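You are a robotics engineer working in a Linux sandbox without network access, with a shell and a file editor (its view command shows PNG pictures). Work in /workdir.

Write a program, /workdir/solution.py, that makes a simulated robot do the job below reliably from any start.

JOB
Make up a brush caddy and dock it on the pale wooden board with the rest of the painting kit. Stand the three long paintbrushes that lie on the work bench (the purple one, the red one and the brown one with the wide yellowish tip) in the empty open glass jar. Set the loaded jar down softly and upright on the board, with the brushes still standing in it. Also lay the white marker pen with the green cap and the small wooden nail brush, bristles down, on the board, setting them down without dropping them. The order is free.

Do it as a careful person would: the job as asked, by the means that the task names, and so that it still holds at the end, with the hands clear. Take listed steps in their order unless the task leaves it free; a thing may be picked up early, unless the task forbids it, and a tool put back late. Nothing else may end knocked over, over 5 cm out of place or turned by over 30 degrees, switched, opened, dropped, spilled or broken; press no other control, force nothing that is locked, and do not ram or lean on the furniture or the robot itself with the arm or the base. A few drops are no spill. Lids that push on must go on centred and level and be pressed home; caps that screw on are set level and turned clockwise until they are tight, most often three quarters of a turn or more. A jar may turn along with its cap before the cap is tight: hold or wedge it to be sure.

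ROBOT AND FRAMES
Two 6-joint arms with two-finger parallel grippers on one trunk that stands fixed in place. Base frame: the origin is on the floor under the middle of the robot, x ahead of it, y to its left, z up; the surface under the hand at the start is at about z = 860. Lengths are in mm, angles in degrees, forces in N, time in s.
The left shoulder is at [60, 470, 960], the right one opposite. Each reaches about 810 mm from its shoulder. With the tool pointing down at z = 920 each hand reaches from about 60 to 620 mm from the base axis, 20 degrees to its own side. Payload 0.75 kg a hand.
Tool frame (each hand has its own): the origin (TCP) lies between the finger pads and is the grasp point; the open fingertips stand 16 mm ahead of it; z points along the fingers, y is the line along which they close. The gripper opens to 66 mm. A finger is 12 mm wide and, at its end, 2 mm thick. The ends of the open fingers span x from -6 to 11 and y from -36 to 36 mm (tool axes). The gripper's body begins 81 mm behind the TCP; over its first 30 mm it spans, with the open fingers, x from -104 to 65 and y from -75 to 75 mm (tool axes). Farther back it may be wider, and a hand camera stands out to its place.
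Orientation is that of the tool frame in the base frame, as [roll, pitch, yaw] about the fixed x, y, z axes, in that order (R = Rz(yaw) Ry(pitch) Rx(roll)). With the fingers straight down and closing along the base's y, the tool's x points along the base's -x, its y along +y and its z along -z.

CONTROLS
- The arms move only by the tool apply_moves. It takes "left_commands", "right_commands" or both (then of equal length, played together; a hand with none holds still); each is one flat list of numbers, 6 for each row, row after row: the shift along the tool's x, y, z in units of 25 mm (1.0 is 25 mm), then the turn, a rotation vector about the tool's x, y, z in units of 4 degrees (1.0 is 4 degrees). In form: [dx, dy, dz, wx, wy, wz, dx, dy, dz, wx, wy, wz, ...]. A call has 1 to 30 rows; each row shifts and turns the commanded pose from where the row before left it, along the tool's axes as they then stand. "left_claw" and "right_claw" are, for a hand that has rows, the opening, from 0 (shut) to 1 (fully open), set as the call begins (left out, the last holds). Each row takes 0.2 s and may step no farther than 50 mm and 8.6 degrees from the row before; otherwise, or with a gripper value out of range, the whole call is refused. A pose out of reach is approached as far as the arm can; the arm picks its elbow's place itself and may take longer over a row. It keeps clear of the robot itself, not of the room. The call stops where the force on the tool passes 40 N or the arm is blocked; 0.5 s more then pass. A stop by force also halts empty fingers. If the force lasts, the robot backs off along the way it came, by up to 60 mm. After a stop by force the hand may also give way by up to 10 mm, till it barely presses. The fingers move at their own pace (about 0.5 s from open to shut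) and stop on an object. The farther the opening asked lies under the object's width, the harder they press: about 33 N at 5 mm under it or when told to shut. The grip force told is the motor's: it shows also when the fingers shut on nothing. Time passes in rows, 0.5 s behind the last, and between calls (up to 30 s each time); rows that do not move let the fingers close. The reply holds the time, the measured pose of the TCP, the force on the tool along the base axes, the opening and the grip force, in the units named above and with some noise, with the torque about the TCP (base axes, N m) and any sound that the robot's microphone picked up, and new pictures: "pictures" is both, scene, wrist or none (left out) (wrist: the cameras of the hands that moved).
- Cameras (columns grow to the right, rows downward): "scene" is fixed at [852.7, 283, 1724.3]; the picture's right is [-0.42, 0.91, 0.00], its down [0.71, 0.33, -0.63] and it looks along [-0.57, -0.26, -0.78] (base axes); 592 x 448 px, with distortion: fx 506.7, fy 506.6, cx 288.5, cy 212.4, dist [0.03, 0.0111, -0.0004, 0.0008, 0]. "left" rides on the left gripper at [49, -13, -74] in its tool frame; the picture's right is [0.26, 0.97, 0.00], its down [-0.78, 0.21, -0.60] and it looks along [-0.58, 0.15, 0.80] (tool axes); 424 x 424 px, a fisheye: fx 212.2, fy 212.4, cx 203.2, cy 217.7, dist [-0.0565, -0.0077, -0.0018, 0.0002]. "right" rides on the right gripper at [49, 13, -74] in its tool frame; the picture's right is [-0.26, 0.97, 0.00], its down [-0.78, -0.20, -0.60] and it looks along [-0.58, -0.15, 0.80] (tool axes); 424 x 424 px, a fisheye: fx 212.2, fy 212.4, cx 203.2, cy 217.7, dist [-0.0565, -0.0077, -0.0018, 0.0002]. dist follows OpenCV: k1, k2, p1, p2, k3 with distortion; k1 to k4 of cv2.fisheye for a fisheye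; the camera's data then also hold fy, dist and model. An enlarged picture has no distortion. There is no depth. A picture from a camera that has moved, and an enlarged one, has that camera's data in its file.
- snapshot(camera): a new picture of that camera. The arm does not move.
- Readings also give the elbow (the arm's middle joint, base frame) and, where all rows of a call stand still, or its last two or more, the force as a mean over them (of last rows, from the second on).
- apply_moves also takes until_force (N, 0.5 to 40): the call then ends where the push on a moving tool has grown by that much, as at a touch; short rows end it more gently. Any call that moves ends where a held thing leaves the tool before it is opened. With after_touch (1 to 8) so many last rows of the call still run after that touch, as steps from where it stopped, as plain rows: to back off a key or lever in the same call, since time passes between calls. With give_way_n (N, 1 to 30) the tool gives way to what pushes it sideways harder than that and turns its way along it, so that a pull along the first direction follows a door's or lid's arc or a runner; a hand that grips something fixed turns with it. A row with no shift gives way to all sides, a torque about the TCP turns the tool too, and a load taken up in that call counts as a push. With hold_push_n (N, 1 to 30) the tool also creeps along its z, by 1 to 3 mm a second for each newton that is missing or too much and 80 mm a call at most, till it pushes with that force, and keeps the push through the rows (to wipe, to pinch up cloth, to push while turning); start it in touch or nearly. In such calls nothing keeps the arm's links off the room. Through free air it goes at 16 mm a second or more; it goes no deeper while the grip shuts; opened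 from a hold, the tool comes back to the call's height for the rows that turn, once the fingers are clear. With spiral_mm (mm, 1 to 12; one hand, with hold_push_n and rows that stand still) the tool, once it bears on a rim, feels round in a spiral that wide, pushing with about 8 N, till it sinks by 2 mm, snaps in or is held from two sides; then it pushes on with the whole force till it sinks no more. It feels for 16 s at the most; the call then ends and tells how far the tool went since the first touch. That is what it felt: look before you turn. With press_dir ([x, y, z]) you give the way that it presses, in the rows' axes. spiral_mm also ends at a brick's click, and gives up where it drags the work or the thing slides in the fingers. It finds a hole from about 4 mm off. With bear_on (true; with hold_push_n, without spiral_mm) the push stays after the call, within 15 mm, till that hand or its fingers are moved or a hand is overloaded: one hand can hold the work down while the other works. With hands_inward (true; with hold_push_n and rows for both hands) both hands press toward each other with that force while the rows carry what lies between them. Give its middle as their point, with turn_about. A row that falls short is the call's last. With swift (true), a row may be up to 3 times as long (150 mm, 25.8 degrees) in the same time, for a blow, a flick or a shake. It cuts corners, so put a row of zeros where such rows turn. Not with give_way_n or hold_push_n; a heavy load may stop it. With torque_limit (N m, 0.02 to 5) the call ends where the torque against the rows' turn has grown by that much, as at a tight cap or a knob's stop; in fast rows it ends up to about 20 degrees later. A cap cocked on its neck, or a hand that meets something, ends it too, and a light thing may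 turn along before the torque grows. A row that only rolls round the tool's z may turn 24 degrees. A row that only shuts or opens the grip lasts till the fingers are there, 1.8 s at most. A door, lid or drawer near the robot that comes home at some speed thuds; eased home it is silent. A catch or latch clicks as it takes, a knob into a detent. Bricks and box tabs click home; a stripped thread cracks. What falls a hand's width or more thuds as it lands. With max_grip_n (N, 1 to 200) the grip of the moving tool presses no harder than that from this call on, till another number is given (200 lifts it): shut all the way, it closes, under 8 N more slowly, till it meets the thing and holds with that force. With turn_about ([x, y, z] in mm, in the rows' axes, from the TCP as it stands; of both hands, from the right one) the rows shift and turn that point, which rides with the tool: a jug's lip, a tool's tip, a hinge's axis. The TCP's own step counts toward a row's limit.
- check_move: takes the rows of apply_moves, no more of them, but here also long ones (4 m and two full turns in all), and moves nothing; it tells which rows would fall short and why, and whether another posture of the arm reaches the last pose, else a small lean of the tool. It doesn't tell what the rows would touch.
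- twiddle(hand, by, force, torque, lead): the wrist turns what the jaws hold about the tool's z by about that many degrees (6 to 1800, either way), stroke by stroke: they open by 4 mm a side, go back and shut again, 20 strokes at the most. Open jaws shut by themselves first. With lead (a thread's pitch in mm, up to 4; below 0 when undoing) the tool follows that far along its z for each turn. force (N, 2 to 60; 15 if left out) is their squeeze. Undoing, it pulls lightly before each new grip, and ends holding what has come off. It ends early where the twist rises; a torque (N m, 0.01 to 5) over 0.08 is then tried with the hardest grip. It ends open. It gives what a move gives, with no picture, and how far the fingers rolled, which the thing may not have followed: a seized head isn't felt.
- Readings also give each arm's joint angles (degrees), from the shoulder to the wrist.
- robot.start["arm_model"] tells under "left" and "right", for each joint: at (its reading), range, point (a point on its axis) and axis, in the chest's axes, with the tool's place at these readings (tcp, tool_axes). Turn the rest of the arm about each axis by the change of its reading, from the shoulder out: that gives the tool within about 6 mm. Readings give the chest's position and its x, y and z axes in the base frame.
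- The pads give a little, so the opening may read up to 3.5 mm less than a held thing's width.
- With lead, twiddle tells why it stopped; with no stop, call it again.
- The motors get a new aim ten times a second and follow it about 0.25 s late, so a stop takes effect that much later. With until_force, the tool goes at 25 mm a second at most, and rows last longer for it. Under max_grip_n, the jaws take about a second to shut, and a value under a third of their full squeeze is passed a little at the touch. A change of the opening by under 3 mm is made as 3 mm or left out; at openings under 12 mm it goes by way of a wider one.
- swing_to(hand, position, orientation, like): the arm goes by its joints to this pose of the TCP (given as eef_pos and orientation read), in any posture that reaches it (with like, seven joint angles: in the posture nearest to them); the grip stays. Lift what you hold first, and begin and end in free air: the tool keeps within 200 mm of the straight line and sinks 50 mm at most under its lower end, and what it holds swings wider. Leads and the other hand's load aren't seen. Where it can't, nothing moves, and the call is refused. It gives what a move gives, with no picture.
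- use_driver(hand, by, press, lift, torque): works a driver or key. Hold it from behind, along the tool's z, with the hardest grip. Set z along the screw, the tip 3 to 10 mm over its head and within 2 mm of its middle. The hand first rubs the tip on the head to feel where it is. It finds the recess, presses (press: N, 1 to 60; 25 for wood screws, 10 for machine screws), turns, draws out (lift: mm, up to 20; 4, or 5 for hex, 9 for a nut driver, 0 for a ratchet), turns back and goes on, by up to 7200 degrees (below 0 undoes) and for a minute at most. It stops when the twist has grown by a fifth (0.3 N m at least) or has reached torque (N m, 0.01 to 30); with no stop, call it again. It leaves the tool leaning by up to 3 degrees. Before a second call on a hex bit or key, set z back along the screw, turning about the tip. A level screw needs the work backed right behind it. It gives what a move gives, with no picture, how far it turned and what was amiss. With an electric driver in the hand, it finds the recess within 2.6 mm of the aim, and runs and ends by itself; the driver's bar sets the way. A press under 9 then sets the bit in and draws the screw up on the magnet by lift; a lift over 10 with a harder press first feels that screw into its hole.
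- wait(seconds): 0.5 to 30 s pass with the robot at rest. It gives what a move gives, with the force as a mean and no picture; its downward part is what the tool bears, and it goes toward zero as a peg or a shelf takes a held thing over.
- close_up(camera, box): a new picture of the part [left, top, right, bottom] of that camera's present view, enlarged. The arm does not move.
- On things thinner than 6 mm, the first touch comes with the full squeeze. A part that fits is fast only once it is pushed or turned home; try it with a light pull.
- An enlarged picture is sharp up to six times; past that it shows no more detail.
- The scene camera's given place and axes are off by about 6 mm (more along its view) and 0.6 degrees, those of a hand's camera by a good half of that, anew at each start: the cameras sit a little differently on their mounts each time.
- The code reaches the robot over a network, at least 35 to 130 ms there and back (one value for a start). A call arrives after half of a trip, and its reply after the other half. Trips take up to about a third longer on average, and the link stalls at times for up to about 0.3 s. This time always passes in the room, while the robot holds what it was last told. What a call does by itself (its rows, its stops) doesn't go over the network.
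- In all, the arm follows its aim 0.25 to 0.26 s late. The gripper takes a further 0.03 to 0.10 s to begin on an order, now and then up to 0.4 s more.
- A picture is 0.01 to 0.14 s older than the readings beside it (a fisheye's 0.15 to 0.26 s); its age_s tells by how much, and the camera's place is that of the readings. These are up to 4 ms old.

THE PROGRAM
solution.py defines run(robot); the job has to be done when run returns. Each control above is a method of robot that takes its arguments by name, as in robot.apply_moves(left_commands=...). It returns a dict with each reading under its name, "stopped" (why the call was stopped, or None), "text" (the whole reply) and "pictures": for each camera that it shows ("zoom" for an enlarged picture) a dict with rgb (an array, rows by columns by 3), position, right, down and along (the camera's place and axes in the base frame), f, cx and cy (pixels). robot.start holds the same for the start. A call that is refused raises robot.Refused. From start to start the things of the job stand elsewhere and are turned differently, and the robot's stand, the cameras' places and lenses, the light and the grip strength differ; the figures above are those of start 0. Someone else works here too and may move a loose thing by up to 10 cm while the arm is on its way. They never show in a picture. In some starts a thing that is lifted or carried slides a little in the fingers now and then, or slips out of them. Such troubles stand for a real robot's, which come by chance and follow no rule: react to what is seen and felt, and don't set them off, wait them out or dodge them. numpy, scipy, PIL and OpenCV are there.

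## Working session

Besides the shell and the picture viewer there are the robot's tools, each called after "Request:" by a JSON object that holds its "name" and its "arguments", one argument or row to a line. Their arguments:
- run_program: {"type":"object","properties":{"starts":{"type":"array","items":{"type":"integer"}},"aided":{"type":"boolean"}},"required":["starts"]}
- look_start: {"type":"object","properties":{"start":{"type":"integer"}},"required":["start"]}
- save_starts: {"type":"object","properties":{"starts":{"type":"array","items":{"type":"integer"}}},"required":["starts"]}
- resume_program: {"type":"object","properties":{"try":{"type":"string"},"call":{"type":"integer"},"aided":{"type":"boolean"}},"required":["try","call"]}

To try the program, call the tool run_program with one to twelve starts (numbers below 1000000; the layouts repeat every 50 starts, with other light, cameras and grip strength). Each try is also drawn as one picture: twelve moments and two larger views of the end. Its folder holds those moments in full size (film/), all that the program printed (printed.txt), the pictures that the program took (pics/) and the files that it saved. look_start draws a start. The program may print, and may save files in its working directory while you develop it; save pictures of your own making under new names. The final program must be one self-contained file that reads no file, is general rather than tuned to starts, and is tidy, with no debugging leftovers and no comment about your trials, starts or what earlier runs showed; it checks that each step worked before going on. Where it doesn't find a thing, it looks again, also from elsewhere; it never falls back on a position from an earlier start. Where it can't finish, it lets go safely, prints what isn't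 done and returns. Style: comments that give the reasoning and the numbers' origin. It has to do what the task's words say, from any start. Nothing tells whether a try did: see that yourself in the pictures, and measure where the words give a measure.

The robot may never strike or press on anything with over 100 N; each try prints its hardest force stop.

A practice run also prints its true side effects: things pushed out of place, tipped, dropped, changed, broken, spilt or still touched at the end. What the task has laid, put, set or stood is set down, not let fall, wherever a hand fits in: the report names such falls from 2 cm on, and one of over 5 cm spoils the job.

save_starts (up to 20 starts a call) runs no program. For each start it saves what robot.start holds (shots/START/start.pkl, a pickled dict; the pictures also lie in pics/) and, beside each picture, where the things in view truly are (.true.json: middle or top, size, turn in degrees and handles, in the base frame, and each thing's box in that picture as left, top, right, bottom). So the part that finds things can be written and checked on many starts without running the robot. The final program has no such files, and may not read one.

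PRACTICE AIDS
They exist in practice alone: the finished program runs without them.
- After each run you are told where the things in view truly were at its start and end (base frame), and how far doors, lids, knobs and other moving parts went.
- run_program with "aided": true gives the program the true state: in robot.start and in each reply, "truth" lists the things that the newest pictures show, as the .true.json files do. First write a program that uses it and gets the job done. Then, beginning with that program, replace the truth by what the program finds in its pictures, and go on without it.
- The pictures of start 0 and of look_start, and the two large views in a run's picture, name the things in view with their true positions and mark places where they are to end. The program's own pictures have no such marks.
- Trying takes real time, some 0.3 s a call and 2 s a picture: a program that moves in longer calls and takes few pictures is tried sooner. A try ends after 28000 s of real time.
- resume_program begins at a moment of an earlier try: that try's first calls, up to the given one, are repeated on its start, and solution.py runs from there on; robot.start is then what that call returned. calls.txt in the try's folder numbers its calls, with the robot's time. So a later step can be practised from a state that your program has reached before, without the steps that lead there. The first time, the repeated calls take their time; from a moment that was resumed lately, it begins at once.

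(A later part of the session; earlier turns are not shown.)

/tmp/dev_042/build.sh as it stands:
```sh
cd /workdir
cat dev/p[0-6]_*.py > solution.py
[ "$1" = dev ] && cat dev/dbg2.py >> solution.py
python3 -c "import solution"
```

```bash
cd /workdir; cat dev/p6*.py
```

```text
# ----------------------------------------------------------------------- job

DOWN = tool_axes(180, 0)
TRIES, SEARCHES = 6, 4      # for each thing
ROUNDS = 6 * TRIES + 1
FAINT_TIP, CLEAR_TIP = 0.6, 0.9     # scores of a brush's tip: a part of the shaft alone can give the first
TOO_TIGHT = 80  # a plan of this cost has the hand about a centimetre inside something


class Job:
    def __init__(self, robot):
        self.arms = {side: Arm(robot, side) for side in SHOULDER}
        self.scene = Scene(robot, self.arms)
        self.failed = []                # grasps with which something went wrong
        self.planner = Planner(self.scene, self.failed)
        self.placed = set()             # set down on the board by the hand, and not touched since
        self.tries = Counter()          # how often each thing has been reached for
        self.searches = Counter()       # and searched for
        self.origin = None              # where the held thing was seen before it was picked up
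        self.offset = np.zeros(3)       # how far from there the arm found it

    def travel(self, arm, p, R, step=35, **options):
        """Go to a pose by a clear route; the options apply to the last leg."""
        for at, axes in self.planner.route(arm, p, R)[:-1]:
            if np.linalg.norm(at - p) > 5 and (np.linalg.norm(at - arm.p) > 5 or axes is R):
                arm.go(at, axes, step, within=8 if arm.held else None)
        arm.go(p, R, step, **options)

    def park(self):
        """Both hands back and to the sides, where they hide nothing from the fixed camera."""
        for side, arm in self.arms.items():
            p = np.array([170.0, 560.0 * SIGN[side], 1070.0])
            if np.linalg.norm(arm.p - p) > 25:
                self.travel(arm, p, DOWN, step=45)

    def calibrate(self):
        """Aim the fixed camera by the fingers; as given, it is off by up to 50 mm at the bench."""
        scene, swings = self.scene, []
        for side, arm in self.arms.items():
            p, R = np.array([450.0, 140.0 * SIGN[side], 1030.0]), tool_axes(180 - 20 * SIGN[side], -45)
            self.park()
            before = scene.close_up(p, 105)
            self.travel(arm, p, R, step=45, gap=FULL_GAP)
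            shift, score = fit_fingers(scene.close_up(p, 105), before, arm.p, arm.R, arm.gap, 50)
            if score > 0.5:
                ray = arm.p - before.position
                swings.append(np.cross(unit(ray + shift), unit(ray)))
        if swings:
            scene.aim = Rotation.from_rotvec(np.mean(swings, axis=0)).as_matrix()

    def search(self, name):
        """Look for a thing from above with the hand cameras."""
        x = 320.0 if self.searches[name] % 2 else 390.0
        for y, side in product((380.0, 140.0), SHOULDER):
            arm = self.arms[side]
            self.travel(arm, np.array([x, y * SIGN[side], 1090.0]), DOWN, gap=FULL_GAP, look="wrist")
            roughs = candidates(self.scene.apart_from(arm.view(), name), name)[:2]
            self.park()
            if self.scene.confirm(roughs):
                return
            # A clear sighting from above will do, but brushes can be aimed only at a jar that the fixed camera sees.
            if roughs[0].score > THINGS[name]["near"] + 0.25 and name != "jar":
                self.scene.seen[name] = roughs[0]
                return

    def lift(self, arm, grasp, height):
        """Shut the fingers on a thing and raise it."""
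        name, kind = grasp.name, THINGS[grasp.name]
        arm.grip(0)
        if arm.gap > kind["width"] + 1.5 or arm.reply["stopped"]:
            # A fingertip has caught on the bench or its edge, or on the jar's shoulder.
            arm.grip(kind["gap"])
            arm.go(arm.p + UP * kind["spare"], step=2, within=1.5)
            arm.grip(0)
        if not -7 < arm.gap - kind["width"] < 8 or arm.reply["stopped"]:    # the pads give by up to 3.5 mm
            gap = arm.gap
            arm.grip(kind["gap"])
            arm.go(arm.p - arm.R[:, 2] * 50, step=10)
            raise Trouble("the fingers did not get the %s (opening %.0f mm)" % (name, gap))
        arm.held, self.origin = grasp.rolled(grasp.roll), self.scene.seen.pop(name)
        self.origin.yaw += grasp.azimuth - arm.held.azimuth
        self.offset = arm.p - arm.held.at(self.origin)[0]
        self.scene.standing.pop(name, None)
        self.placed.discard(name)
        arm.go(arm.p + UP * height, step=8, within=4)
        if not arm.holds():
            raise Trouble("the %s has left the fingers" % name)

    def home_in(self, arm, thing, reach):
        """A flat thing fitted anew in the hand camera's picture."""
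        name, view = thing.name, arm.view()
        fit = scan(view, name, thing.p, reach, thing.yaw + np.arange(-8, 9), 1, axes=turn(UP, thing.yaw))[0]
        if fit.score < THINGS[name]["near"] or np.linalg.norm(fit.p - self.scene.seen[name].p) > 40:
            if not wood_on_wood(thing):     # there it may only be too faint, and the jar must not be set on it
                self.scene.misses.append(self.scene.seen.pop(name))
            raise Trouble("the %s is not where it was" % name)
        return fit

    def pick(self, arm, grasp):
        """Pick up a thing that lies flat, homing in on it with the hand camera."""
        name, kind = grasp.name, THINGS[grasp.name]
        thing = self.scene.seen[name]
        self.travel(arm, *grasp.at(thing, HOVER), gap=kind["gap"], look="wrist")
        # The arm errs by up to 30 mm. The search goes farther along the thing, and all round a faint
        # one, so that a thing that has been moved is not taken for a partial match at its old place.
        thing = self.home_in(arm, thing, 60 if wood_on_wood(thing) else (60, 25))
        if name in BRUSHES:             # with one end hidden from the fixed camera, it may have been taken end for end
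            whole = refine(arm.view(), thing, reach=25, swing=2)
            if abs(wrap(whole.yaw - thing.yaw)) > 90 and whole.lead > self.scene.seen[name].lead:
                self.scene.seen[name] = whole
                raise Trouble("the %s lies the other way round" % name)
        arm.go(*grasp.at(thing, 22), step=15, within=3, look="wrist")
        thing = self.home_in(arm, thing, 10 if wood_on_wood(thing) else (60, 25))
        arm.go(*grasp.at(thing, 10), step=8)
        if name == "nail brush":        # held by its wood alone, so that the fingers will stay above the marker
            arm.go(*grasp.at(thing), step=5, within=2.5)
        else:                           # the fingertips have to get down to the bench
            lowest = grasp.at(thing, -15)[0][2]
            arm.touch_down(lowest)
            if grasp.roll:              # the lower finger of a rolled hand rises as they close
                arm.grip(kind["width"] + 9)
                arm.touch_down(lowest)
        if name == "marker" and self.scene.near_edge(name):
            # A fingertip that has sunk beyond the edge would catch there, while the other rolls the marker toward it.
            arm.go(arm.p + UP * kind["spare"], step=2, within=1.5)
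        self.lift(arm, grasp, 30)

    def check_jar(self):
        """A close-up of the jar, and whether the jar shows in it; if it does, it has to be where it was last seen."""
        jar = self.scene.seen["jar"]
        view = self.scene.jar_close_up(jar)
        clear = self.scene.unblocked(view)
        shows = not self.scene.hidden(clear, jar)
        if shows and fit_rim(clear, jar, 6).score < THINGS["jar"]["enough"] - 0.1:
            raise Trouble("the jar is not where it was")
        return view, shows

    def pick_jar(self, arm, grasp):
        """Take the jar by its neck, which the fingers clear by 4 mm a side."""
        jar, reach = self.scene.seen["jar"], 26
        level = jar.p[2]        # the arm reads its height better than the hand camera tells it
        self.travel(arm, *self.planner.before_jar(grasp, jar), gap=FULL_GAP, within=3, look="wrist")
        # Without the fixed camera's word, the first match has to be better than any chance one.
        needed = THINGS["jar"]["near"] if self.check_jar()[1] else 0.3
        # The hand points some degrees off its reading and so drifts as it slides in: it looks again on the way.
        for distance in (30, 14, 0):
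            jar = fit_jar(arm.view(), jar, reach)
            if jar.score < needed:
                raise Trouble("the jar does not show between the fingers")
            (p, R), reach, needed = grasp.at(jar, level - jar.p[2]), 8, THINGS["jar"]["near"]
            arm.go(p + distance * heading(grasp.azimuth), R, step=7, within=2, look="wrist" if distance else None)
        self.lift(arm, grasp, 18)

    @staticmethod
    def lower(arm, p, R):
        """Bring the held thing down over a pose till it bears."""
        arm.go(p + UP * 20, R, step=6, within=2.5)
        arm.go(p + UP * 14, R, step=3)
        if not arm.touch_down(p[2] - 35) or not arm.holds():
            raise Trouble("the %s did not come to rest" % arm.held.name)

    def let_go(self, arm, spot):
        """Open just enough to free the thing that rests at a spot, and draw back."""
        name, scene = spot.name, self.scene
        arm.grip(min(THINGS[name]["width"] + 12, FULL_GAP))
        arm.held = None
        scene.seen[name] = Sighting(name, spot.p, 0 if name == "jar" else spot.yaw)
        scene.standing.pop(name, None)
        if name == "jar":
            scene.standing = {brush: azimuth + spot.yaw for brush, azimuth in scene.standing.items()}
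        arm.go(arm.p - arm.R[:, 2] * 60, step=10)

    def over_origin(self, arm):
        """Bring the held thing back to just above where it came from."""
        p, R = arm.held.at(self.origin, 25)
        self.travel(arm, p + self.offset, R, step=12 if arm.held.name == "jar" else 25)

    def put_back(self):
        """Empty the hands after a step that went wrong."""
        for arm in self.arms.values():
            if arm.holds():
                self.over_origin(arm)
                p, R = arm.held.at(self.origin)
                self.lower(arm, p + self.offset, R)
                self.let_go(arm, self.origin)
            elif arm.held:      # it has slipped out, and may stand right between the fingers
                self.let_go(arm, Sighting(arm.held.name, at_height(arm.p, BENCH_Z)))

    def laid(self):
        """The things that have been set on the board. Each move is a risk, so the third need not be as neat."""
        return [name for name in LAYOUT
                if name in self.placed and self.scene.on_board(name, overhang=6 if self.tries[name] < 3 else 12)]

    def load_error(self, arm, spot, height):
        """How far beside a spot the held thing appears, if it is that high over it; nothing if it doesn't show."""
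        scene, believed = self.scene, Sighting(spot.name, spot.p + UP * height, spot.yaw)
        if spot.name == "nail brush":   # the hand hides it from the fixed camera, but the hand camera sees the board
            arm.grip(0, rows=1, look="wrist")
            board, held = scene.seen["board"], Sighting(spot.name, spot.p + arm.p - arm.held.at(spot)[0], spot.yaw)
            view = scene.apart_from(arm.view(), "board").without([held.body(5)])
            fit = scan(view, "board", board.p + UP * (held.p - believed.p), 35, board.yaw + np.arange(-6, 7, 2), 1.5)[0]
            error = at_height(board.place((held.p - fit.p) @ turn(UP, fit.yaw))[0] - spot.p, 0)
            # A third of the board's edge has to be in sight, and the error no more than the arm can make.
            return error * (fit.score > 0.15 and np.linalg.norm(error) < 25)
        if spot.name == "jar":
            fit = fit_rim(scene.jar_close_up(believed), believed, 18)
        else:
            view = scene.close_up(believed.p + UP * 15, 95)
            fit = scan(view, spot.name, believed.p, 26, believed.yaw + np.array([-3, 0, 3]), 1)[0]
        return (fit.p - believed.p) * (fit.score > 0.3)     # the fingers always hide a part

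    def set_down(self, arm, spot, p, R):
        """Set the held thing on its spot, for which the tool should come to about that pose."""
        # In the air its height is as unsure as its place: it is taken to be at the nearest point of its line of sight.
        error, sight = self.load_error(arm, spot, arm.p[2] - p[2]), unit(spot.p - self.scene.overview.position)
        self.lower(arm, at_height(arm.p - error + sight * (sight @ error), p[2]), R)
        # At rest its height is known.
        error = self.load_error(arm, spot, 0)
        if np.linalg.norm(error) > 6:
            p = arm.p - error
            arm.go(arm.p + UP * 20, R, step=6)
            self.lower(arm, p, R)
        self.let_go(arm, spot)

    def bring_to_board(self, arm, grasp, spots):
        """Set the held thing down on the board, which is checked once more from just above it."""
        name, scene = grasp.name, self.scene
        # The arm errs in height as it did at the pick; sideways only if the hand goes neither far nor round.
        offset = self.offset * (1 if name == "jar" else UP)
        for _ in range(3):
            cost, way = self.planner.setting(grasp, self.planner.roomiest(name, spots)[1])
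            if cost == np.inf:
                break
            hold, spot = way
            p, R = hold.at(spot)
            self.travel(arm, p + offset + UP * 25, R, step=12 if name == "jar" else 20, within=4)
            if not scene.board_moved():
                self.set_down(arm, spot, p + offset, R)
                self.placed.add(name)
                return
            self.over_origin(arm)
            scene.survey()
            if "board" not in scene.seen:
                break
            spots = self.planner.layout()
        raise Trouble("the %s cannot be brought to the board" % name)

    def gauge(self, arm, grasp, azimuth):
        """How far the held brush's tip is from where the readings put it, and whether that is known sideways too.

        The height may be off by 20 mm, and one camera can't tell that from an error to the side. So the brush
        is stood on the bench: then its height is felt, and its tip is seen against a pale, plain ground."""
        spot = self.planner.gauging_spot(grasp, azimuth)
        if spot is None:
            return np.zeros(3), False
        p, R = grasp.upright(spot, azimuth, HANGING_LEAN)
        self.travel(arm, p + UP * 45, R, step=30, within=6)
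        arm.go(p + UP * 25, R, step=8)
        touched = arm.touch_down(p[2] - 28)
        believed = arm.p + arm.R @ R.T @ (spot - p)
        shift, score = fit_tip(self.scene.close_up(spot + UP * 30, 90), at_height(believed, BENCH_Z), azimuth, 35)
        arm.go(p + UP * 60, R, step=20)
        if not touched or not arm.holds() or believed[2] > BENCH_Z + 30:
            raise Trouble("the %s has slipped in the fingers" % grasp.name)
        seen = score > 0.8
        return UP * (BENCH_Z - believed[2]) + shift * seen, seen

    def sight_tip(self, arm, pose, tip, azimuth, before, reach):
        """How far the held brush's tip appears from `tip`, where the pose should put it, and the score."""
        view = self.check_jar()[0]
        p, R = pose
        return fit_tip(view, arm.p + arm.R @ R.T @ (tip - p), azimuth, reach, before)

    def tip_error(self, arm, grasp, azimuth, error, before, reach):
        """Hold the brush on end beside the jar's mouth and see how far its tip is off to the side, and how surely."""
        jar, axis = self.scene.seen["jar"], hanging(azimuth)

        def paleness(tip):      # the dark handle shows best against the bench, the brightest thing in blue
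            axes = np.column_stack([axis, unit(np.cross(axis, before.position - tip))])
            colours, seen = before.sample(View.grid(tip + 25 * axis, (55, 14), 2, axes))
            return np.mean(np.minimum(colours[..., 2], 1) * seen)

        def pose(tip):
            return grasp.upright(tip - error, azimuth, HANGING_LEAN)

        tips = [jar.p + UP * (JAR_HEIGHT + 25) + 45 * heading(azimuth + swing) for swing in range(120, 241, 30)]
        tips = [tip for tip in tips if reachable(arm.side, *pose(tip)) is not None]
        best = None, 0.0
        for tip in sorted(tips, key=paleness, reverse=True)[:3]:
            self.travel(arm, *pose(tip), step=30, within=4)
            best = max(best, self.sight_tip(arm, pose(tip), tip, azimuth, before, reach), key=lambda found: found[1])
            if best[1] > CLEAR_TIP:
                break
        return best

    def aim_at_jar(self, arm, grasp, azimuth, before):
        """Bring the held brush's tip over the jar's mouth; gives the poses that lead in from there."""
        scene, jar = self.scene, self.scene.seen["jar"]
        error, gauged = self.gauge(arm, grasp, azimuth)
        # On the way from the gauging spot, the arm's error changes by 10 mm at most. To look no farther
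        # than that keeps the shaft from passing for the tip where the tip itself is faint.
        shift, surety = self.tip_error(arm, grasp, azimuth, error, before, (9, 15) if gauged else 35)
        if surety < (FAINT_TIP / 2 if gauged else FAINT_TIP):
            raise Trouble("the tip of the %s does not show" % grasp.name)
        if gauged and surety < CLEAR_TIP:       # a faint sighting tells less than the gauging did
            shift = np.zeros(3)
        # A brush goes in beside those before it, not onto them, if the aim is sure enough for that.
        foot = jar.p + heading(azimuth + 90) * SIGN[arm.side] * (8 if scene.standing and surety > CLEAR_TIP else 0)
        tips = [(foot + UP * height - heading(azimuth) * near, lean) for height, near, lean in WAY_IN]
        # Over the mouth, standing brushes may hide the tip, which looks like an error along the line
        # of sight. So after a clear sighting, it is only checked across that line.
        reach = (3, 20) if gauged or surety > CLEAR_TIP else 35
        for _ in range(3):
            error = error + shift
            poses = [grasp.upright(tip - error, azimuth, lean) for tip, lean in tips]
            arm.go(*poses[0], step=15, within=3)
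            shift, score = self.sight_tip(arm, poses[0], tips[0][0], azimuth, before, reach)
            if score < CLEAR_TIP or np.linalg.norm(shift) < 5:
                return poses
        raise Trouble("the tip of the %s does not stay over the jar" % grasp.name)

    def lower_into_jar(self, arm, poses):
        """Lower the brush till its tip is about 5 mm above the jar's floor, let go and draw back."""
        try:
            arm.go(*poses[1], step=10)
            arm.go(*poses[2], step=8)
            if arm.p[2] > poses[2][0][2] + 12:
                raise Trouble("the %s does not go into the jar" % arm.held.name)
        except Trouble:
            if arm.holds():
                for pose in poses[1::-1]:
                    arm.go(*pose, step=10)
                raise
        arm.grip(24)
        arm.held = None
        arm.go(arm.p - arm.R[:, 2] * 70, step=15)

    def stand_in_jar(self, arm, grasp):
        """Pick a brush up and stand it in the jar, handle first."""
        name, scene = grasp.name, self.scene
        # The backdrop against which the tip will be sighted, taken while no hand is in front of it.
        before = scene.unblocked(scene.jar_close_up(scene.seen["jar"])).without([scene.seen[name].body(3)])
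        azimuth = self.planner.standing(grasp)[1]
        self.pick(arm, grasp)
        poses = self.aim_at_jar(arm, grasp, azimuth, before)
        scene.standing[name] = azimuth      # from here on, even a slip would leave it in the jar
        self.placed.discard("jar")          # the jar is to be set down with all three in it
        self.lower_into_jar(arm, poses)

    def move(self, grasp, spots):
        """Pick a thing up and bring it to its place."""
        arm = self.arms[grasp.side]
        if grasp.name in BRUSHES:
            self.stand_in_jar(arm, grasp)
        else:
            (self.pick_jar if grasp.name == "jar" else self.pick)(arm, grasp)
            self.bring_to_board(arm, grasp, spots)

    def undone(self):
        done = self.laid() + [name for name in self.scene.standing if name not in self.scene.seen]
        return [name for name in ("marker", "nail brush", *BRUSHES, "jar") if name not in done]

    def step(self):
        """Look at the bench and move the thing that is easiest now; False if there is none left to try.

        The board's things come first, while the hand has room there, and the jar comes last."""
        scene, planner = self.scene, self.planner
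        self.put_back()
        self.park()
        scene.survey()
        for name in dict.fromkeys(["board", "jar", *self.undone()]):
            if name not in scene.seen and self.searches[name] < SEARCHES:
                self.searches[name] += 1
                self.search(name)
        spots = {}
        if "board" in scene.seen:
            spots = planner.layout()
            self.placed.discard(planner.in_the_way([name for name in self.laid() if self.tries[name] < 3], spots))
        ready = [name for name in self.undone() if self.tries[name] < TRIES
                 and name in scene.seen and ("jar" if name in BRUSHES else "board") in scene.seen]
        plans = {name: planner.best_grasp(name, spots.get(name)) for name in ready}
        plans = {name: plan for name, plan in plans.items() if plan[0] < TOO_TIGHT}
        jar_plan = plans.pop("jar", (np.inf, None))
        order = {"marker": 0, "nail brush": 10}
        _, name = cheapest((plans[name][0] + order.get(name, 20) + 8 * self.tries[name], name) for name in plans)
        cost, grasp = plans.get(name, (np.inf, None))
        # A jar that stands out of a hand's reach, or in its way, is brought to the board first.
        if cost > 7 and jar_plan[0] < np.inf and (
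                cost == np.inf or not scene.on_board("jar") and planner.cost_after_docking(name, spots) < cost - 6):
            cost, grasp = jar_plan
        if cost == np.inf:
            return False
        self.tries[grasp.name] += 1
        self.failed.append(grasp)       # till it has worked
        self.move(grasp, spots)
        self.failed.pop()
        return True


def run(robot):
    job = Job(robot)

    def attempt(action):
        """What the action returns, or True if it went wrong, so that the work goes on."""
        try:
            return action()
        except (Trouble, robot.Refused) as trouble:
            print("Looking again:", trouble)
            return True

    attempt(job.calibrate)
    for _ in range(ROUNDS):
        if not attempt(job.step):
            break
    attempt(job.put_back)
    attempt(job.park)
    undone = job.undone()
    print("Not in place: " + ", ".join(undone) if undone else "The caddy and the kit are on the board.")
```

```bash
cd /workdir; wc -l runs/042_start48/calls.txt; head -c 6000 runs/042_start48/calls.txt; ls runs/042_start48/pics | wc -l; ls runs/042_start48/film
```

```text
402 runs/042_start48/calls.txt
1 3.0 s apply_moves
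2 6.0 s apply_moves
3 6.2 s close_up
4 9.9 s apply_moves
5 10.0 s close_up
6 13.9 s apply_moves
7 14.0 s close_up
8 17.7 s apply_moves
9 17.8 s close_up
10 21.6 s apply_moves
11 21.7 s snapshot
12 22.3 s close_up
13 22.9 s close_up
14 23.4 s close_up
15 24.2 s close_up
16 28.1 s close_up
17 30.8 s close_up
18 32.5 s close_up
19 38.8 s apply_moves
20 40.4 s apply_moves
21 41.4 s apply_moves
22 42.4 s apply_moves
23 43.6 s apply_moves
24 46.0 s apply_moves
25 48.4 s apply_moves
26 49.6 s apply_moves
27 50.9 s apply_moves
28 52.5 s apply_moves
29 53.9 s apply_moves
30 55.1 s apply_moves
31 58.9 s apply_moves
32 59.8 s apply_moves
33 59.9 s snapshot
34 60.1 s close_up
35 61.1 s apply_moves
36 62.2 s apply_moves
37 63.1 s apply_moves
38 64.1 s apply_moves
39 66.5 s apply_moves
40 69.0 s apply_moves
41 69.1 s close_up
42 71.2 s apply_moves
43 73.2 s apply_moves
44 77.2 s apply_moves
45 77.3 s snapshot
46 77.4 s close_up
47 83.0 s apply_moves
48 84.6 s apply_moves
49 85.7 s apply_moves
50 87.0 s apply_moves
51 88.6 s apply_moves
52 90.0 s apply_moves
53 91.6 s apply_moves
54 98.4 s apply_moves
55 99.8 s apply_moves
56 100.9 s apply_moves
57 101.0 s snapshot
58 101.8 s apply_moves
59 102.7 s apply_moves
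60 103.7 s apply_moves
61 106.2 s apply_moves
62 108.6 s apply_moves
63 111.0 s apply_moves
64 111.8 s apply_moves
65 114.4 s apply_moves
66 116.4 s apply_moves
67 117.6 s apply_moves
68 122.3 s apply_moves
69 122.4 s snapshot
70 122.6 s close_up
71 123.5 s close_up
72 127.7 s apply_moves
73 129.5 s apply_moves
74 130.5 s apply_moves
75 131.9 s apply_moves
76 135.5 s apply_moves
77 135.6 s snapshot
78 136.9 s close_up
79 138.1 s close_up
80 141.7 s apply_moves
81 143.3 s apply_moves
82 144.3 s apply_moves
83 145.6 s apply_moves
84 148.0 s apply_moves
85 150.4 s apply_moves
86 152.0 s apply_moves
87 153.5 s apply_moves
88 153.6 s snapshot
89 154.9 s apply_moves
90 160.1 s apply_moves
91 161.4 s apply_moves
92 163.8 s apply_moves
93 166.2 s apply_moves
94 166.3 s close_up
95 167.8 s apply_moves
96 169.6 s apply_moves
97 171.2 s apply_moves
98 172.1 s apply_moves
99 172.2 s close_up
100 173.5 s apply_moves
101 173.6 s close_up
102 175.4 s apply_moves
103 177.2 s apply_moves
104 179.3 s apply_moves
105 180.9 s apply_moves
106 185.8 s apply_moves
107 186.0 s snapshot
108 189.2 s apply_moves
109 193.0 s apply_moves
110 194.9 s apply_moves
111 195.0 s close_up
112 198.7 s apply_moves
113 199.7 s apply_moves
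114 201.7 s apply_moves
115 203.0 s apply_moves
116 204.0 s apply_moves
117 205.0 s apply_moves
118 206.8 s apply_moves
119 207.6 s apply_moves
120 209.2 s apply_moves
121 210.5 s apply_moves
122 211.5 s apply_moves
123 212.8 s apply_moves
124 215.2 s apply_moves
125 215.4 s snapshot
126 215.5 s close_up
127 216.6 s apply_moves
128 217.5 s apply_moves
129 218.7 s apply_moves
130 221.1 s apply_moves
131 223.5 s apply_moves
132 223.6 s close_up
133 226.2 s apply_moves
134 228.0 s apply_moves
135 229.2 s apply_moves
136 233.0 s apply_moves
137 233.1 s snapshot
138 233.3 s close_up
139 233.5 s close_up
140 233.8 s close_up
141 234.3 s close_up
142 235.9 s close_up
143 240.1 s apply_moves
144 241.8 s apply_moves
145 242.8 s apply_moves
146 244.1 s apply_moves
147 246.5 s apply_moves
148 248.9 s apply_moves
149 250.6 s apply_moves
150 253.0 s apply_moves
151 254.6 s apply_moves
152 256.0 s apply_moves
153 256.2 s snapshot
154 258.4 s apply_moves
155 260.7 s apply_moves
156 267.5 s apply_moves
157 268.8 s apply_moves
158 270.2 s apply_moves
159 271.4 s apply_moves
160 273.8 s apply_moves
161 276.2 s apply_moves
162 278.7 s apply_moves
163 278.8 s close_up
164 280.1 s apply_moves
165 282.5 s apply_moves
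166 284.3 s apply_moves
167 285.6 s apply_moves
168 285.7 s close_up
169 287.3 s apply_moves
170 287.4 s close_up
171 289.2 s apply_moves
172 291.2 s apply_moves
173 293.7 s apply_moves
174 295.3 s apply_moves
175 302.4 s apply_moves
176 302.5 s snapshot
177 305.4 s close_up
178 306.7 s apply_moves
179 310.1 s apply_moves
180 312.0 s apply_moves
181 313.8 s apply_moves
182 314.9 s apply_moves
183 317.3 s apply_moves
184 319.0 s apply_moves
185 321.4 s apply_moves
186 323.0 s apply_moves
187 324.4 s apply_moves
188 325.4 s apply_moves
189 325.6 s snapshot
190 328.0 s apply_moves
191 330.2 s apply_moves
192 336.9 s apply_moves
193 338.7 s apply_moves
194 340.3 s apply_moves
195 341.5 s apply_moves
196 343.9 s apply_moves
197 344.1 s close_up
198 345.3 s apply_moves
199 347.6 s apply_moves
200 349.0 s apply_moves
201 355.6 s apply_moves
202 357.4 s apply_moves
203 359.5 s apply_moves
204 360.7 s apply_moves
205 362.4 s apply_moves
206 363.9 s apply_moves
207 364.7 s apply_moves
208 365.9 s apply_moves
209 368.4 s apply_moves
210 370.8 s apply_moves
211 373.2 s apply_moves
212 375.1 s apply_moves
213 376.7 s apply_moves
214 380.3 s apply_moves
215 381.4 s apply_moves
216 381.5 s snapshot
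217 381.6 s close_up
218 384.1 s close_up
219 385.4 s apply_moves
220 389.0 s apply_moves
221 390.9 s apply_moves
222 392.6 s apply_moves
223 393.8 s apply_moves
224 396.2 s apply_moves
225 397.8 s apply_moves
226 400.3 s apply_moves
227 401.9 s apply_moves
228 403.3 s apply_moves
229 404.3 s apply_moves
230 404.5 s snapshot
231 406.4 s apply_moves
232 408.2 s apply_moves
233 414.8 s apply_moves
234 416.9 s apply_moves
235 418.3 s apply_moves
236 419.5 s apply_moves
237 421.9 s apply_moves
238 422.0 s close_up
239 423.2 s apply_moves
240 425.7 s apply_moves
241 427.1 s apply_moves
242 433.7 s apply_moves
243 435.8 s apply_moves
244 437.8 s apply_moves
245 439.0 s apply_moves
246 440.8 s apply_moves
247 442.2 s apply_moves
248 443.0 s apply_moves
249 444.0 s apply_moves
250 445.1 s apply_moves
251 447.5 s apply_moves
252 449.9 s apply_moves
253 452.4 s apply_moves
254 454.4 s apply_moves
255 455.7 s apply_moves
256 459.4 s apply_moves
257 459.5 s snapshot
258 459.6 s close_up
259 459.8 s close_up
260 463.2 s close_up
261 464.4 s apply_moves
262 468.3 s apply_moves
263 470.1 s apply_moves
264 471.8 s apply_moves240
00_0s.png
01_52s.png
02_83s.png
03_129s.png
04_174s.png
05_247s.png
06_319s.png
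07_427s.png
08_483s.png
09_593s.png
10_672s.png
11_724s.png
```

```bash
cd /workdir; cat dev/p3_arm.py; cat dev/dbg2.py; cat dev/common.py; cat dev/logsheet.py; cat runs/042_start40/printed.txt; sh dev/build.sh dev
```

```text
# ---------------------------------------------------------------------- arms

class Trouble(Exception):
    """A step did not work; whoever catches this looks again and retries."""


# Friction holds each joint this many degrees short of its command, on the side it
# comes from (half the gap between the two ways of reaching one pose).
JOINT_LAG = np.array([0.18, 1.0, 0.55, 0.2, 0.3, 0.2])
FULL_GAP = 66.0
# The elbow's friction reads as 26 N at the tool at this angle of the elbow, and as 40 N at half of it.
STRETCHED = 60


class Arm:
    """One arm, moved to poses in the base frame with its joints' lag made up for."""

    def __init__(self, robot, side):
        self.robot, self.side = robot, side
        self.lag = np.zeros(6)          # command minus reading, joint by joint
        self.held = None                # the grasp, while a thing is in the fingers
        self.read(robot.start)
        self.mount = fit_mount(View(robot.start["pictures"][side]), self.p, self.R, SIGN[side])

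    def read(self, reply):
        self.reply = reply
        self.p = np.array(reply[self.side + "_eef_pos"], float)
        self.R = Rotation.from_euler("xyz", reply[self.side + "_orientation"], degrees=True).as_matrix()
        self.gap = reply[self.side + "_finger_gap"]
        self.q = joints_for(self.side, self.p, self.R)

    def send(self, rows, gap=None, look=None, **options):
        if gap is not None:
            options[self.side + "_claw"] = float(np.clip(gap / FULL_GAP, 0, 1))
        if look:
            options["pictures"] = look
        options[self.side + "_commands"] = [float(v) for row in rows for v in row]
        self.read(self.robot.apply_moves(**options))

    def route(self, start, p, R, step):
        """Joint angles along a straight line of the TCP; None if part of it is out of reach.

        A wide turn follows the wrist's own joints, which keeps them off their limits."""
        p0, R0 = pose_at(self.side, start)
        end = joints_for(self.side, p, R)
        if end is None:
            return None
        swing = Rotation.from_matrix(R0.T @ R).as_rotvec()
        wide = np.linalg.norm(swing) > 0.4 or abs(end[3] + end[5] - start[3] - start[5]) > 90
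        if wide:
            axes = [pose_at(self.side, start + (end - start) * t)[1] for t in np.linspace(0, 1, 9)]
            arc = 8 * max(Rotation.from_matrix(a.T @ b).magnitude() for a, b in zip(axes, axes[1:]))
        else:
            arc = np.linalg.norm(swing)
        # 6.5 of the 8.6 degrees that a row may turn: the rest is for the lag's share.
        count = int(max(1, np.ceil(np.linalg.norm(p - p0) / step), np.ceil(np.degrees(arc) / 6.5)))
        path = []
        for t in np.arange(1, count + 1) / count:
            Rt = (pose_at(self.side, start + (end - start) * t)[1] if wide
                  else R0 @ Rotation.from_rotvec(swing * t).as_matrix())
            q = joints_for(self.side, p0 + (p - p0) * t, Rt)
            if q is None or np.any(q < JOINT_LOW) or np.any(q > JOINT_HIGH):
                return None
            path.append(q)
        return path

    def follow(self, path, gap=None, look=None, **options):
        """Run through joint angles, each commanded beyond its aim by the joint's lag."""
        start, before, lag = self.q, self.q, self.lag
        p0, R0 = pose_at(self.side, self.q + lag)
        rows = []
        for q in path:
            # A joint that is to move by 0.1 degree or more needs its whole lag ahead of it.
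            weight = np.minimum(np.abs(q - before) / 0.1, 1)
            lag = lag * (1 - weight) + JOINT_LAG * np.sign(q - before) * weight
            p1, R1 = pose_at(self.side, q + lag)
            swing = np.degrees(Rotation.from_matrix(R0.T @ R1).as_rotvec())
            parts = int(np.ceil(max(np.linalg.norm(p1 - p0) / 49, np.linalg.norm(swing) / 8.5, 1e-3)))
            for _ in range(parts):
                rows.append(np.concatenate([R0.T @ (p1 - p0) / parts / 25, swing / parts / 4]))
                R0 = R0 @ Rotation.from_rotvec(np.radians(swing) / parts).as_matrix()
            p0, before = p1, q
        if look:
            rows.append(np.zeros(6))    # a hand camera's picture is up to 0.26 s old
        for first in range(0, len(rows), 30):
            self.send(rows[first:first + 30], gap, look if first + 30 >= len(rows) else None, **options)
            if self.reply["stopped"]:
                self.lag = np.zeros(6)  # a stop takes the command back to where the tool got
                return False
        # A joint that has just travelled sits at the edge of its friction band.
        travelled = np.abs(self.q - start) > 1.5
        self.lag = np.where(travelled, lag, np.clip(path[-1] + lag - self.q, -JOINT_LAG, JOINT_LAG))
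        return True

    def path_to(self, p, R, step):
        path = self.route(self.q, np.asarray(p, float), R, step)
        if path is None:
            raise Trouble("the %s hand cannot get to %s" % (self.side, np.round(p)))
        return path

    def go(self, p, R=None, step=35, within=None, **options):
        """Move straight to a pose; with `within`, correct till the reading is that near (mm).

        A stop by force means contact, unless the arm is so stretched that friction may have caused it."""
        R = self.R if R is None else R
        for _ in range(4):
            if self.follow(self.path_to(p, R, step), **options):
                if within is None or np.linalg.norm(self.p - p) < within:
                    break
            elif self.q[2] > STRETCHED or self.held and not self.holds():
                break
        if self.reply["stopped"]:
            raise Trouble("the %s hand was stopped: %s" % (self.side, self.reply["stopped"]))

    def touch_down(self, lowest):
        """Sink till the tool bears on something; False if it finds nothing above the height `lowest`.

        Friction would trip a stop on force, but a held push discounts it. At 3 N the tool
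        creeps by about 7 mm a second, so a call that gains under 2 mm has met the ground."""
        while self.p[2] > lowest:
            height = self.p[2]
            self.send([np.zeros(6)] * 9, hold_push_n=3, press_dir=[float(v) for v in -UP @ self.R])
            if self.reply["stopped"] or self.p[2] > height - 2:
                return True
        return False

    def grip(self, gap, rows=4, **options):
        self.send([np.zeros(6)] * rows, gap, **options)

    def holds(self):
        """Whether the thing that was gripped still keeps the fingers apart."""
        return self.held is not None and self.gap > 0.5 * THINGS[self.held.name]["width"]

    def bodies(self):
        """The hand and its load in the tool frame."""
        return hand_bodies(self.gap) + ([self.held.load()] if self.held else [])

    def silhouette(self):
        """Bodies in the base frame that cover the whole arm, with 10 mm for its errors."""
        cube = block((-1, 1), (-1, 1), (-1, 1))
        hand = [self.p + (body[:, None] + 10 * cube).reshape(-1, 3) @ self.R.T for body in self.bodies()]
        joints = [SHOULDER[self.side], np.array(self.reply[self.side + "_elbow"]), self.p - WRIST_TO_TCP * self.R[:, 2]]
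        return hand + [np.vstack([a + 45 * cube, b + 45 * cube]) for a, b in zip(joints, joints[1:])]

    def view(self):
        """What the hand camera showed at the end of the last move."""
        picture = self.reply["pictures"][self.side]
        fingers = [self.p + body @ self.R.T for body in finger_bodies(self.gap)]
        return View(dict(picture, position=picture["position"] + self.R @ self.mount), fingers)



# ======================= DEV LOGGER =======================
import pickle,time,traceback,builtins
np.set_printoptions(precision=1,suppress=True,linewidth=220)
TN={'purple brush':'purple flat brush','red brush':'red flat brush','brown brush':'wide bristle brush','marker':'marker pen','nail brush':'nail brush','board':'birch painting panel','jar':'open empty jar'}
LOG=[]; TAG=['']; TRUE={}; JOB=[]; TRACE=[]; NOTES=[]
def print(*a):
    s=' '.join(map(str,a)); TRACE.append(s)
    if s.startswith(('Looking','Not in','   STOP','   SOUND')): NOTES.append('%d %s'%(len(LOG)-1,s.strip().replace('Looking again: ','')[:70]))
def _truth(r):
    for t in r.get('truth') or []:
        o=TRUE.get(t['name']); TRUE[t['name']]=t
        if o and 'centre' in t and 'centre' in o:
            d=np.array(t['centre'])-o['centre']; held=[TN[a.held.name] for a in JOB[0].arms.values() if a.held] if JOB else []
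            if 'open empty jar' in held: held+=[TN[b] for b in BRUSHES]
            if t['name'] not in held and 'dye' not in t['name'] and (np.linalg.norm(d)>4 or abs(wrap(t.get('yaw',0)-o.get('yaw',0)))>8):
                print('   ~%d'%(len(LOG)-1),t['name'],'by',d,'to',t['centre'],'yaw',o.get('yaw'),t.get('yaw'),'tilt',t.get('tilt'))
                if np.linalg.norm(d)>25 or t['name'] not in [TN[b] for b in BRUSHES] and np.linalg.norm(d)>8: NOTES.append('~%d %s %s'%(len(LOG)-1,t['name'][:10],d.astype(int)))
        if t['name']=='open empty jar' and t['tilt']>6 and not(o and o['tilt']>6): NOTES.append('%d jar tilt %d'%(len(LOG)-1,t['tilt']))
class Logged:
    def __init__(s,robot): s._r=robot; s.start=robot.start; s.Refused=robot.Refused; LOG.append(('start',robot.start)); _truth(robot.start)
    def __getattr__(s,n):
        f=getattr(s._r,n)
        def g(**k):
            r=f(**k); r['call']=(n,k); LOG.append((TAG[-1],r)); _truth(r)
            if r.get('stopped'): print('   STOP %d'%(len(LOG)-1),r['stopped'])
            snd=[l for l in r.get('text','').split('\n') if 'sound' in l.lower() or 'hear' in l.lower()]
            if snd: print('   SOUND %d'%(len(LOG)-1),snd)
            return r
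        return g
def _err(f):
    t=TRUE.get(TN[f.name])
    if not t: return ''
    return 'err %s %.0f'%((f.p-t['centre'])[:2],0 if f.name=='jar' else wrap(f.yaw-t['yaw'],180 if f.name in('board','nail brush') else 360))
def _t(n):
    t=TRUE.get(TN[n]); return t and (t['centre'],t['yaw'],t['tilt'],t.get('foot_top_z'))
def _fmt(v):
    if isinstance(v,Grasp): return '<%s %s az%d t%d r%d>'%(v.side,v.name,v.azimuth,v.tilt,v.roll)
    if isinstance(v,Sighting): return '<%s %s y%.0f s%.2f %s%s>'%(v.name,v.p,v.yaw,v.score,_err(v),' lead %.2f'%v.lead if v.lead else '')
    if isinstance(v,tuple): return ' '.join(map(_fmt,v))
    if isinstance(v,(float,np.floating)): return '%.2f'%v
    if isinstance(v,list) and v and isinstance(v[0],Sighting): return _fmt(v[0])
    if isinstance(v,(Arm,View,Job,Scene,Planner,dict,list)) or getattr(v,'ndim',0)==2: return ''
    return str(v)
def _wrap(owner,name,pre=False,post=True,only=None,extra=None):
    f=owner.get(name) if isinstance(owner,dict) else getattr(owner,name,None)
    if f is None: return
    def g(*a,**k):
        top=TAG[-1]; show=only is None or top in only
        if pre and show: print('%d'%len(LOG),name,_fmt(a))
        TAG.append(name if pre else top)
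        try: r=f(*a,**k)
        finally: TAG.pop()
        if post and show: print('  %d'%(len(LOG)-1),name,'->',_fmt(r),extra(a,r) if extra else '')
        return r
    if isinstance(owner,dict): owner[name]=g
    else: setattr(owner,name,g)
_G=globals()
def _touch(a,r):
    arm=a[0]; s='z %.1f gap %.1f F %s'%(arm.p[2],arm.gap,arm.reply[arm.side+'_force'])
    if arm.held and TRUE:
        t=_t(arm.held.name); s+=' '+str(t)
        if min(abs(_foot(arm.held.name)-860),abs(_foot(arm.held.name)-878))>2.5: NOTES.append('%d touch %s foot %d'%(len(LOG)-1,arm.held.name,t[3][0]))
    return s
def _foot(n): return _t(n)[0][2]-9 if n=='marker' else _t(n)[3][0]
def _inset(n):
    b=TRUE[TN['board']]; t=TRUE[TN[n]]
    return Sighting('board',b['centre'],b['yaw']).inset(Sighting(n,t['centre'],t['yaw']).ring(0))
def _apart(n,m):
    a,b=(Sighting(k,at_height(TRUE[TN[k]]['centre'],0),TRUE[TN[k]]['yaw']) for k in(n,m))
    return Solid([a.body()]).clearance(b.ring(9))
def _over(a,r):
    if not TRUE: return ''
    arm=a[1]; b=TRUE[TN[arm.held.name]]; h=heading(b['yaw']); c=abs(np.cos(np.radians(b['yaw']-bearing(arm.R[:,2]))))
    lean=np.radians(min(abs(90-b['tilt'])/max(c,0.3),12)); tip=np.array(b['centre'])+THINGS[arm.held.name]['outline'].min(0)[0]*(h*np.sin(lean)+UP*np.cos(lean))
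    d=tip-TRUE[TN['jar']]['centre']-UP*43
    if np.hypot(*d[:2])>15 or abs(d[2]-WAY_IN[0][0]+JAR_HEIGHT)>7: NOTES.append('%d tip at %s'%(len(LOG)-1,d.round()))
    return 'true tip rel rim %s'%d
for _n in('calibrate','search','pick','pick_jar','bring_to_board','stand_in_jar','lower_into_jar','set_down'): _wrap(Job,_n,True,False)
_wrap(Scene,'survey',True,False); _wrap(Scene,'inspect'); _wrap(Scene,'board_moved'); _wrap(Scene,'near_edge'); _wrap(Planner,'in_the_way'); _wrap(Scene,'has_fallen',extra=lambda a,r:_fmt(a[2]))
_wrap(Job,'home_in'); _wrap(_G,'scan',only=['set_down']); _wrap(_G,'refine',only=['pick']); _wrap(_G,'fit_rim',only=['pick_jar','stand_in_jar','set_down']); _wrap(_G,'fit_tip'); _wrap(_G,'fit_fingers'); _wrap(_G,'fit_jar'); _wrap(_G,'fit_load'); _wrap(Job,'load_error')
_wrap(Planner,'roomiest',only=['bring_to_board']); _wrap(Planner,'standing',only=['stand_in_jar']); _wrap(Planner,'cost_after_docking'); _wrap(Planner,'gauging_spot'); _wrap(Job,'gauge'); _wrap(Job,'aim_at_jar',extra=_over)
_wrap(Arm,'touch_down',extra=_touch); _wrap(Scene,'hidden',extra=lambda a,r:a[2].name)
_wrap(Job,'lift',extra=lambda a,r:'gap %.1f'%a[1].gap)
_gr=Arm.grip
def _grip(s,gap,*a,**k):
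    _gr(s,gap,*a,**k)
    if gap==0:
        print('  %d grip -> %.1f z %.1f'%(len(LOG)-1,s.gap,s.p[2]))
        if len(LOG)>4 and any(r.get('call',(0,{}))[1].get(s.side+'_claw')==0 for _,r in LOG[-8:-1]): NOTES.append('%d regrip %.0f'%(len(LOG)-1,s.gap))
Arm.grip=_grip
_wrap(Job,'lower_into_jar',extra=lambda a,r:TRUE and str([_t(n) for n in BRUSHES+['jar'] if _t(n)[0][2]>890]))
_i=Job.__init__
def _init(s,r): _i(s,r); JOB.append(s)
Job.__init__=_init
_run=run
def run(robot):
    t0=time.process_time()
    try: _run(Logged(robot))
    except Exception: builtins.print(traceback.format_exc()[-900:]); print(traceback.format_exc())
    finally:
        end='calls %d cpu %.0f'%(len(LOG),time.process_time()-t0); print('END',end)
        if TRUE:
            for n in TN: print('   ',n,_t(n))
            j=np.array(_t('jar')[0]); bad=[n for n in BRUSHES if np.hypot(*(_t(n)[0]-j)[:2])>45 or abs(_t(n)[3][0]-882)>9 or _t(n)[3][1]<1030]
            bad+=[n for n in LAYOUT if abs(_foot(n)-878)>2 or _inset(n)<-6 or n!='marker' and _t(n)[2]>5]
            end=('BAD %s '%bad if bad else 'OK ')+end+' inset %s apart %s'%([int(_inset(n)) for n in LAYOUT],[int(_apart(*p)) for p in(('marker','nail brush'),('marker','jar'),('nail brush','jar'))])
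        builtins.print(end,'|','; '.join(NOTES[:9]))
        open('trace.txt','w').write('\n'.join(TRACE))
        for _,r in LOG:
            for p in (r.get('pictures') or {}).values(): p['rgb']=cv2.imencode('.jpg',np.ascontiguousarray(p['rgb'][:,:,::-1]),[cv2.IMWRITE_JPEG_QUALITY,97,cv2.IMWRITE_JPEG_SAMPLING_FACTOR,cv2.IMWRITE_JPEG_SAMPLING_FACTOR_444])[1]
        pickle.dump(LOG,open('log.pkl','wb'))
import pickle,json,time,sys,glob
exec(''.join(open(f).read() for f in sorted(glob.glob('/workdir/dev/p[0-6]_*.py'))))
np.set_printoptions(precision=2,suppress=True,linewidth=200)
TN={'purple brush':'purple flat brush','red brush':'red flat brush','brown brush':'wide bristle brush','marker':'marker pen','nail brush':'nail brush','board':'birch painting panel','jar':'open empty jar'}
def load(s): return pickle.load(open(f'/workdir/shots/{s}/start.pkl','rb'))
def true(s,cam='scene'): return {t['name']:t for t in json.load(open(f'/workdir/shots/{s}/pics/000_{cam}.true.json'))['things']}
def rundir(n):
    a,_,b=str(n).partition('.'); return glob.glob('/workdir/runs/%03d_start%s'%(int(a),b or '*'))[0]
def log(n):
    L=pickle.load(open(rundir(n)+'/log.pkl','rb'))
    for _,r in L:
        for p in (r.get('pictures') or {}).values():
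            if p['rgb'].ndim<3: p['rgb']=cv2.imdecode(p['rgb'],1)[:,:,::-1].copy()
    return L
exec(open('/workdir/dev/common.py').read())
# logsheet.py cols run:idx[,idx..] ...
cols=int(sys.argv[1]); ims=[]
for a in sys.argv[2:]:
    run,ix=a.split(':'); L=log(run)
    for i in ix.split(','):
      for k in ([int(i)] if i.lstrip('-').isdigit() else [k for k,(t,r) in enumerate(L) if t==i]):
        t,r=L[k]
        for c,p in (r.get('pictures') or {}).items():
            im=p['rgb'][:,:,::-1].copy(); im=cv2.resize(im,(int(im.shape[1]*424/im.shape[0]),424),interpolation=cv2.INTER_AREA)
            cv2.putText(im,f'{run} {k} {t}',(3,15),0,0.55,(0,255,255),1); ims.append(im)
w=max(i.shape[1] for i in ims); ims=[np.pad(i,((0,0),(0,w-i.shape[1]),(0,0))) for i in ims]
while len(ims)%cols: ims.append(ims[0]*0)
cv2.imwrite('/workdir/view/a.png',np.vstack([np.hstack(ims[i:i+cols]) for i in range(0,len(ims),cols)]))
Looking again: the purple brush is not where it was
The caddy and the kit are on the board.
```

Request:
{"name": "run_program", "arguments": {
  "starts": [48,40],
  "aided": true
}}

```text
start 48: the program ran to its end; ended at 350 s after 205 calls; force stops 0; side effects: none; picture: runs/043_start48/film.png
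truly, at the start (base frame, mm): purple flat brush middle [440.0, 220.0, 865.0], turned -90.0 degrees; open empty jar middle [459.0, 59.0, 903.0], turned 23.0 degrees; red flat brush middle [374.0, 261.0, 865.0], turned -89.0 degrees; wide bristle brush middle [446.0, -305.0, 865.0], turned 72.0 degrees; birch painting panel middle [331.0, -9.0, 869.0], turned -94.0 degrees; marker pen middle [274.0, 311.0, 869.0], turned 98.0 degrees; nail brush middle [338.0, -294.0, 877.0], turned -98.0 degrees; red-stained jar lid middle [597.0, -37.0, 865.0], turned 90.0 degrees; red pigment jar middle [632.0, -133.0, 917.0], turned -90.0 degrees
truly, at the end (base frame, mm): purple flat brush middle [377.0, 49.0, 975.0], turned 1.0 degrees; open empty jar middle [355.0, 39.0, 921.0], turned 23.0 degrees; red flat brush middle [376.0, 39.0, 966.0], turned 0.0 degrees; wide bristle brush middle [375.0, 30.0, 971.0], turned -3.0 degrees; birch painting panel middle [331.0, -9.0, 869.0], turned -94.0 degrees; marker pen middle [289.0, -8.0, 887.0], turned 85.0 degrees; nail brush middle [346.0, -49.0, 895.0], turned -54.0 degrees; pestle middle [357.0, 729.0, 954.0], turned -34.0 degrees; weighing dish middle [400.0, 540.0, 875.0], turned -90.0 degrees; mortar middle [386.0, 710.0, 905.0], turned -60.0 degrees; batch stamp middle [480.0, -720.0, 899.0], turned -90.0 degrees; porcelain muller middle [535.0, 560.0, 911.0], turned -90.0 degrees
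OK calls 206 cpu 47 inset [12, 7, 7] apart [12, 20, 17] | 57 regrip 35; 109 the purple brush lies the other way round

start 40: the program ran to its end; ended at 322 s after 204 calls; force stops 0; side effects: none; picture: runs/043_start40/film.png
truly, at the start (base frame, mm): purple flat brush middle [452.0, 196.0, 865.0], turned -84.0 degrees; open empty jar middle [500.0, -12.0, 903.0], turned -33.0 degrees; red flat brush middle [377.0, 343.0, 865.0], turned 74.0 degrees; wide bristle brush middle [492.0, -323.0, 865.0], turned -83.0 degrees; birch painting panel middle [317.0, 10.0, 869.0], turned 172.0 degrees; marker pen middle [285.0, 277.0, 869.0], turned -104.0 degrees; nail brush middle [303.0, -336.0, 877.0], turned 125.0 degrees; pigment spoon middle [600.0, 225.0, 867.0], turned 5.0 degrees; navy jar lid middle [634.0, 81.0, 865.0], turned -90.0 degrees; red pigment jar middle [632.0, -133.0, 917.0], turned -90.0 degrees; red-stained jar lid middle [597.0, -38.0, 865.0], turned 90.0 degrees
truly, at the end (base frame, mm): purple flat brush middle [377.0, -3.0, 978.0], turned 3.0 degrees; open empty jar middle [363.0, -9.0, 921.0], turned -28.0 degrees; red flat brush middle [381.0, 4.0, 970.0], turned 2.0 degrees; wide bristle brush middle [385.0, -8.0, 970.0], turned 4.0 degrees; birch painting panel middle [317.0, 12.0, 869.0], turned 172.0 degrees; marker pen middle [324.0, 61.0, 887.0], turned 173.0 degrees; nail brush middle [279.0, 0.0, 895.0], turned -151.0 degrees; weighing dish middle [400.0, 540.0, 875.0], turned -90.0 degrees; recipe card middle [330.0, -780.0, 860.0], its own corners [[288.0, -719.0, 860.0], [296.0, -846.0, 860.0], [372.0, -841.0, 860.0], [363.0, -714.0, 860.0]], 100% lying open; batch stamp middle [480.0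, -720.0, 899.0], turned -90.0 degrees
OK calls 205 cpu 46 inset [5, 9, 8] apart [20, 23, 10] | 66 regrip 35; 106 tip at [ 1. 23. 14.]
```

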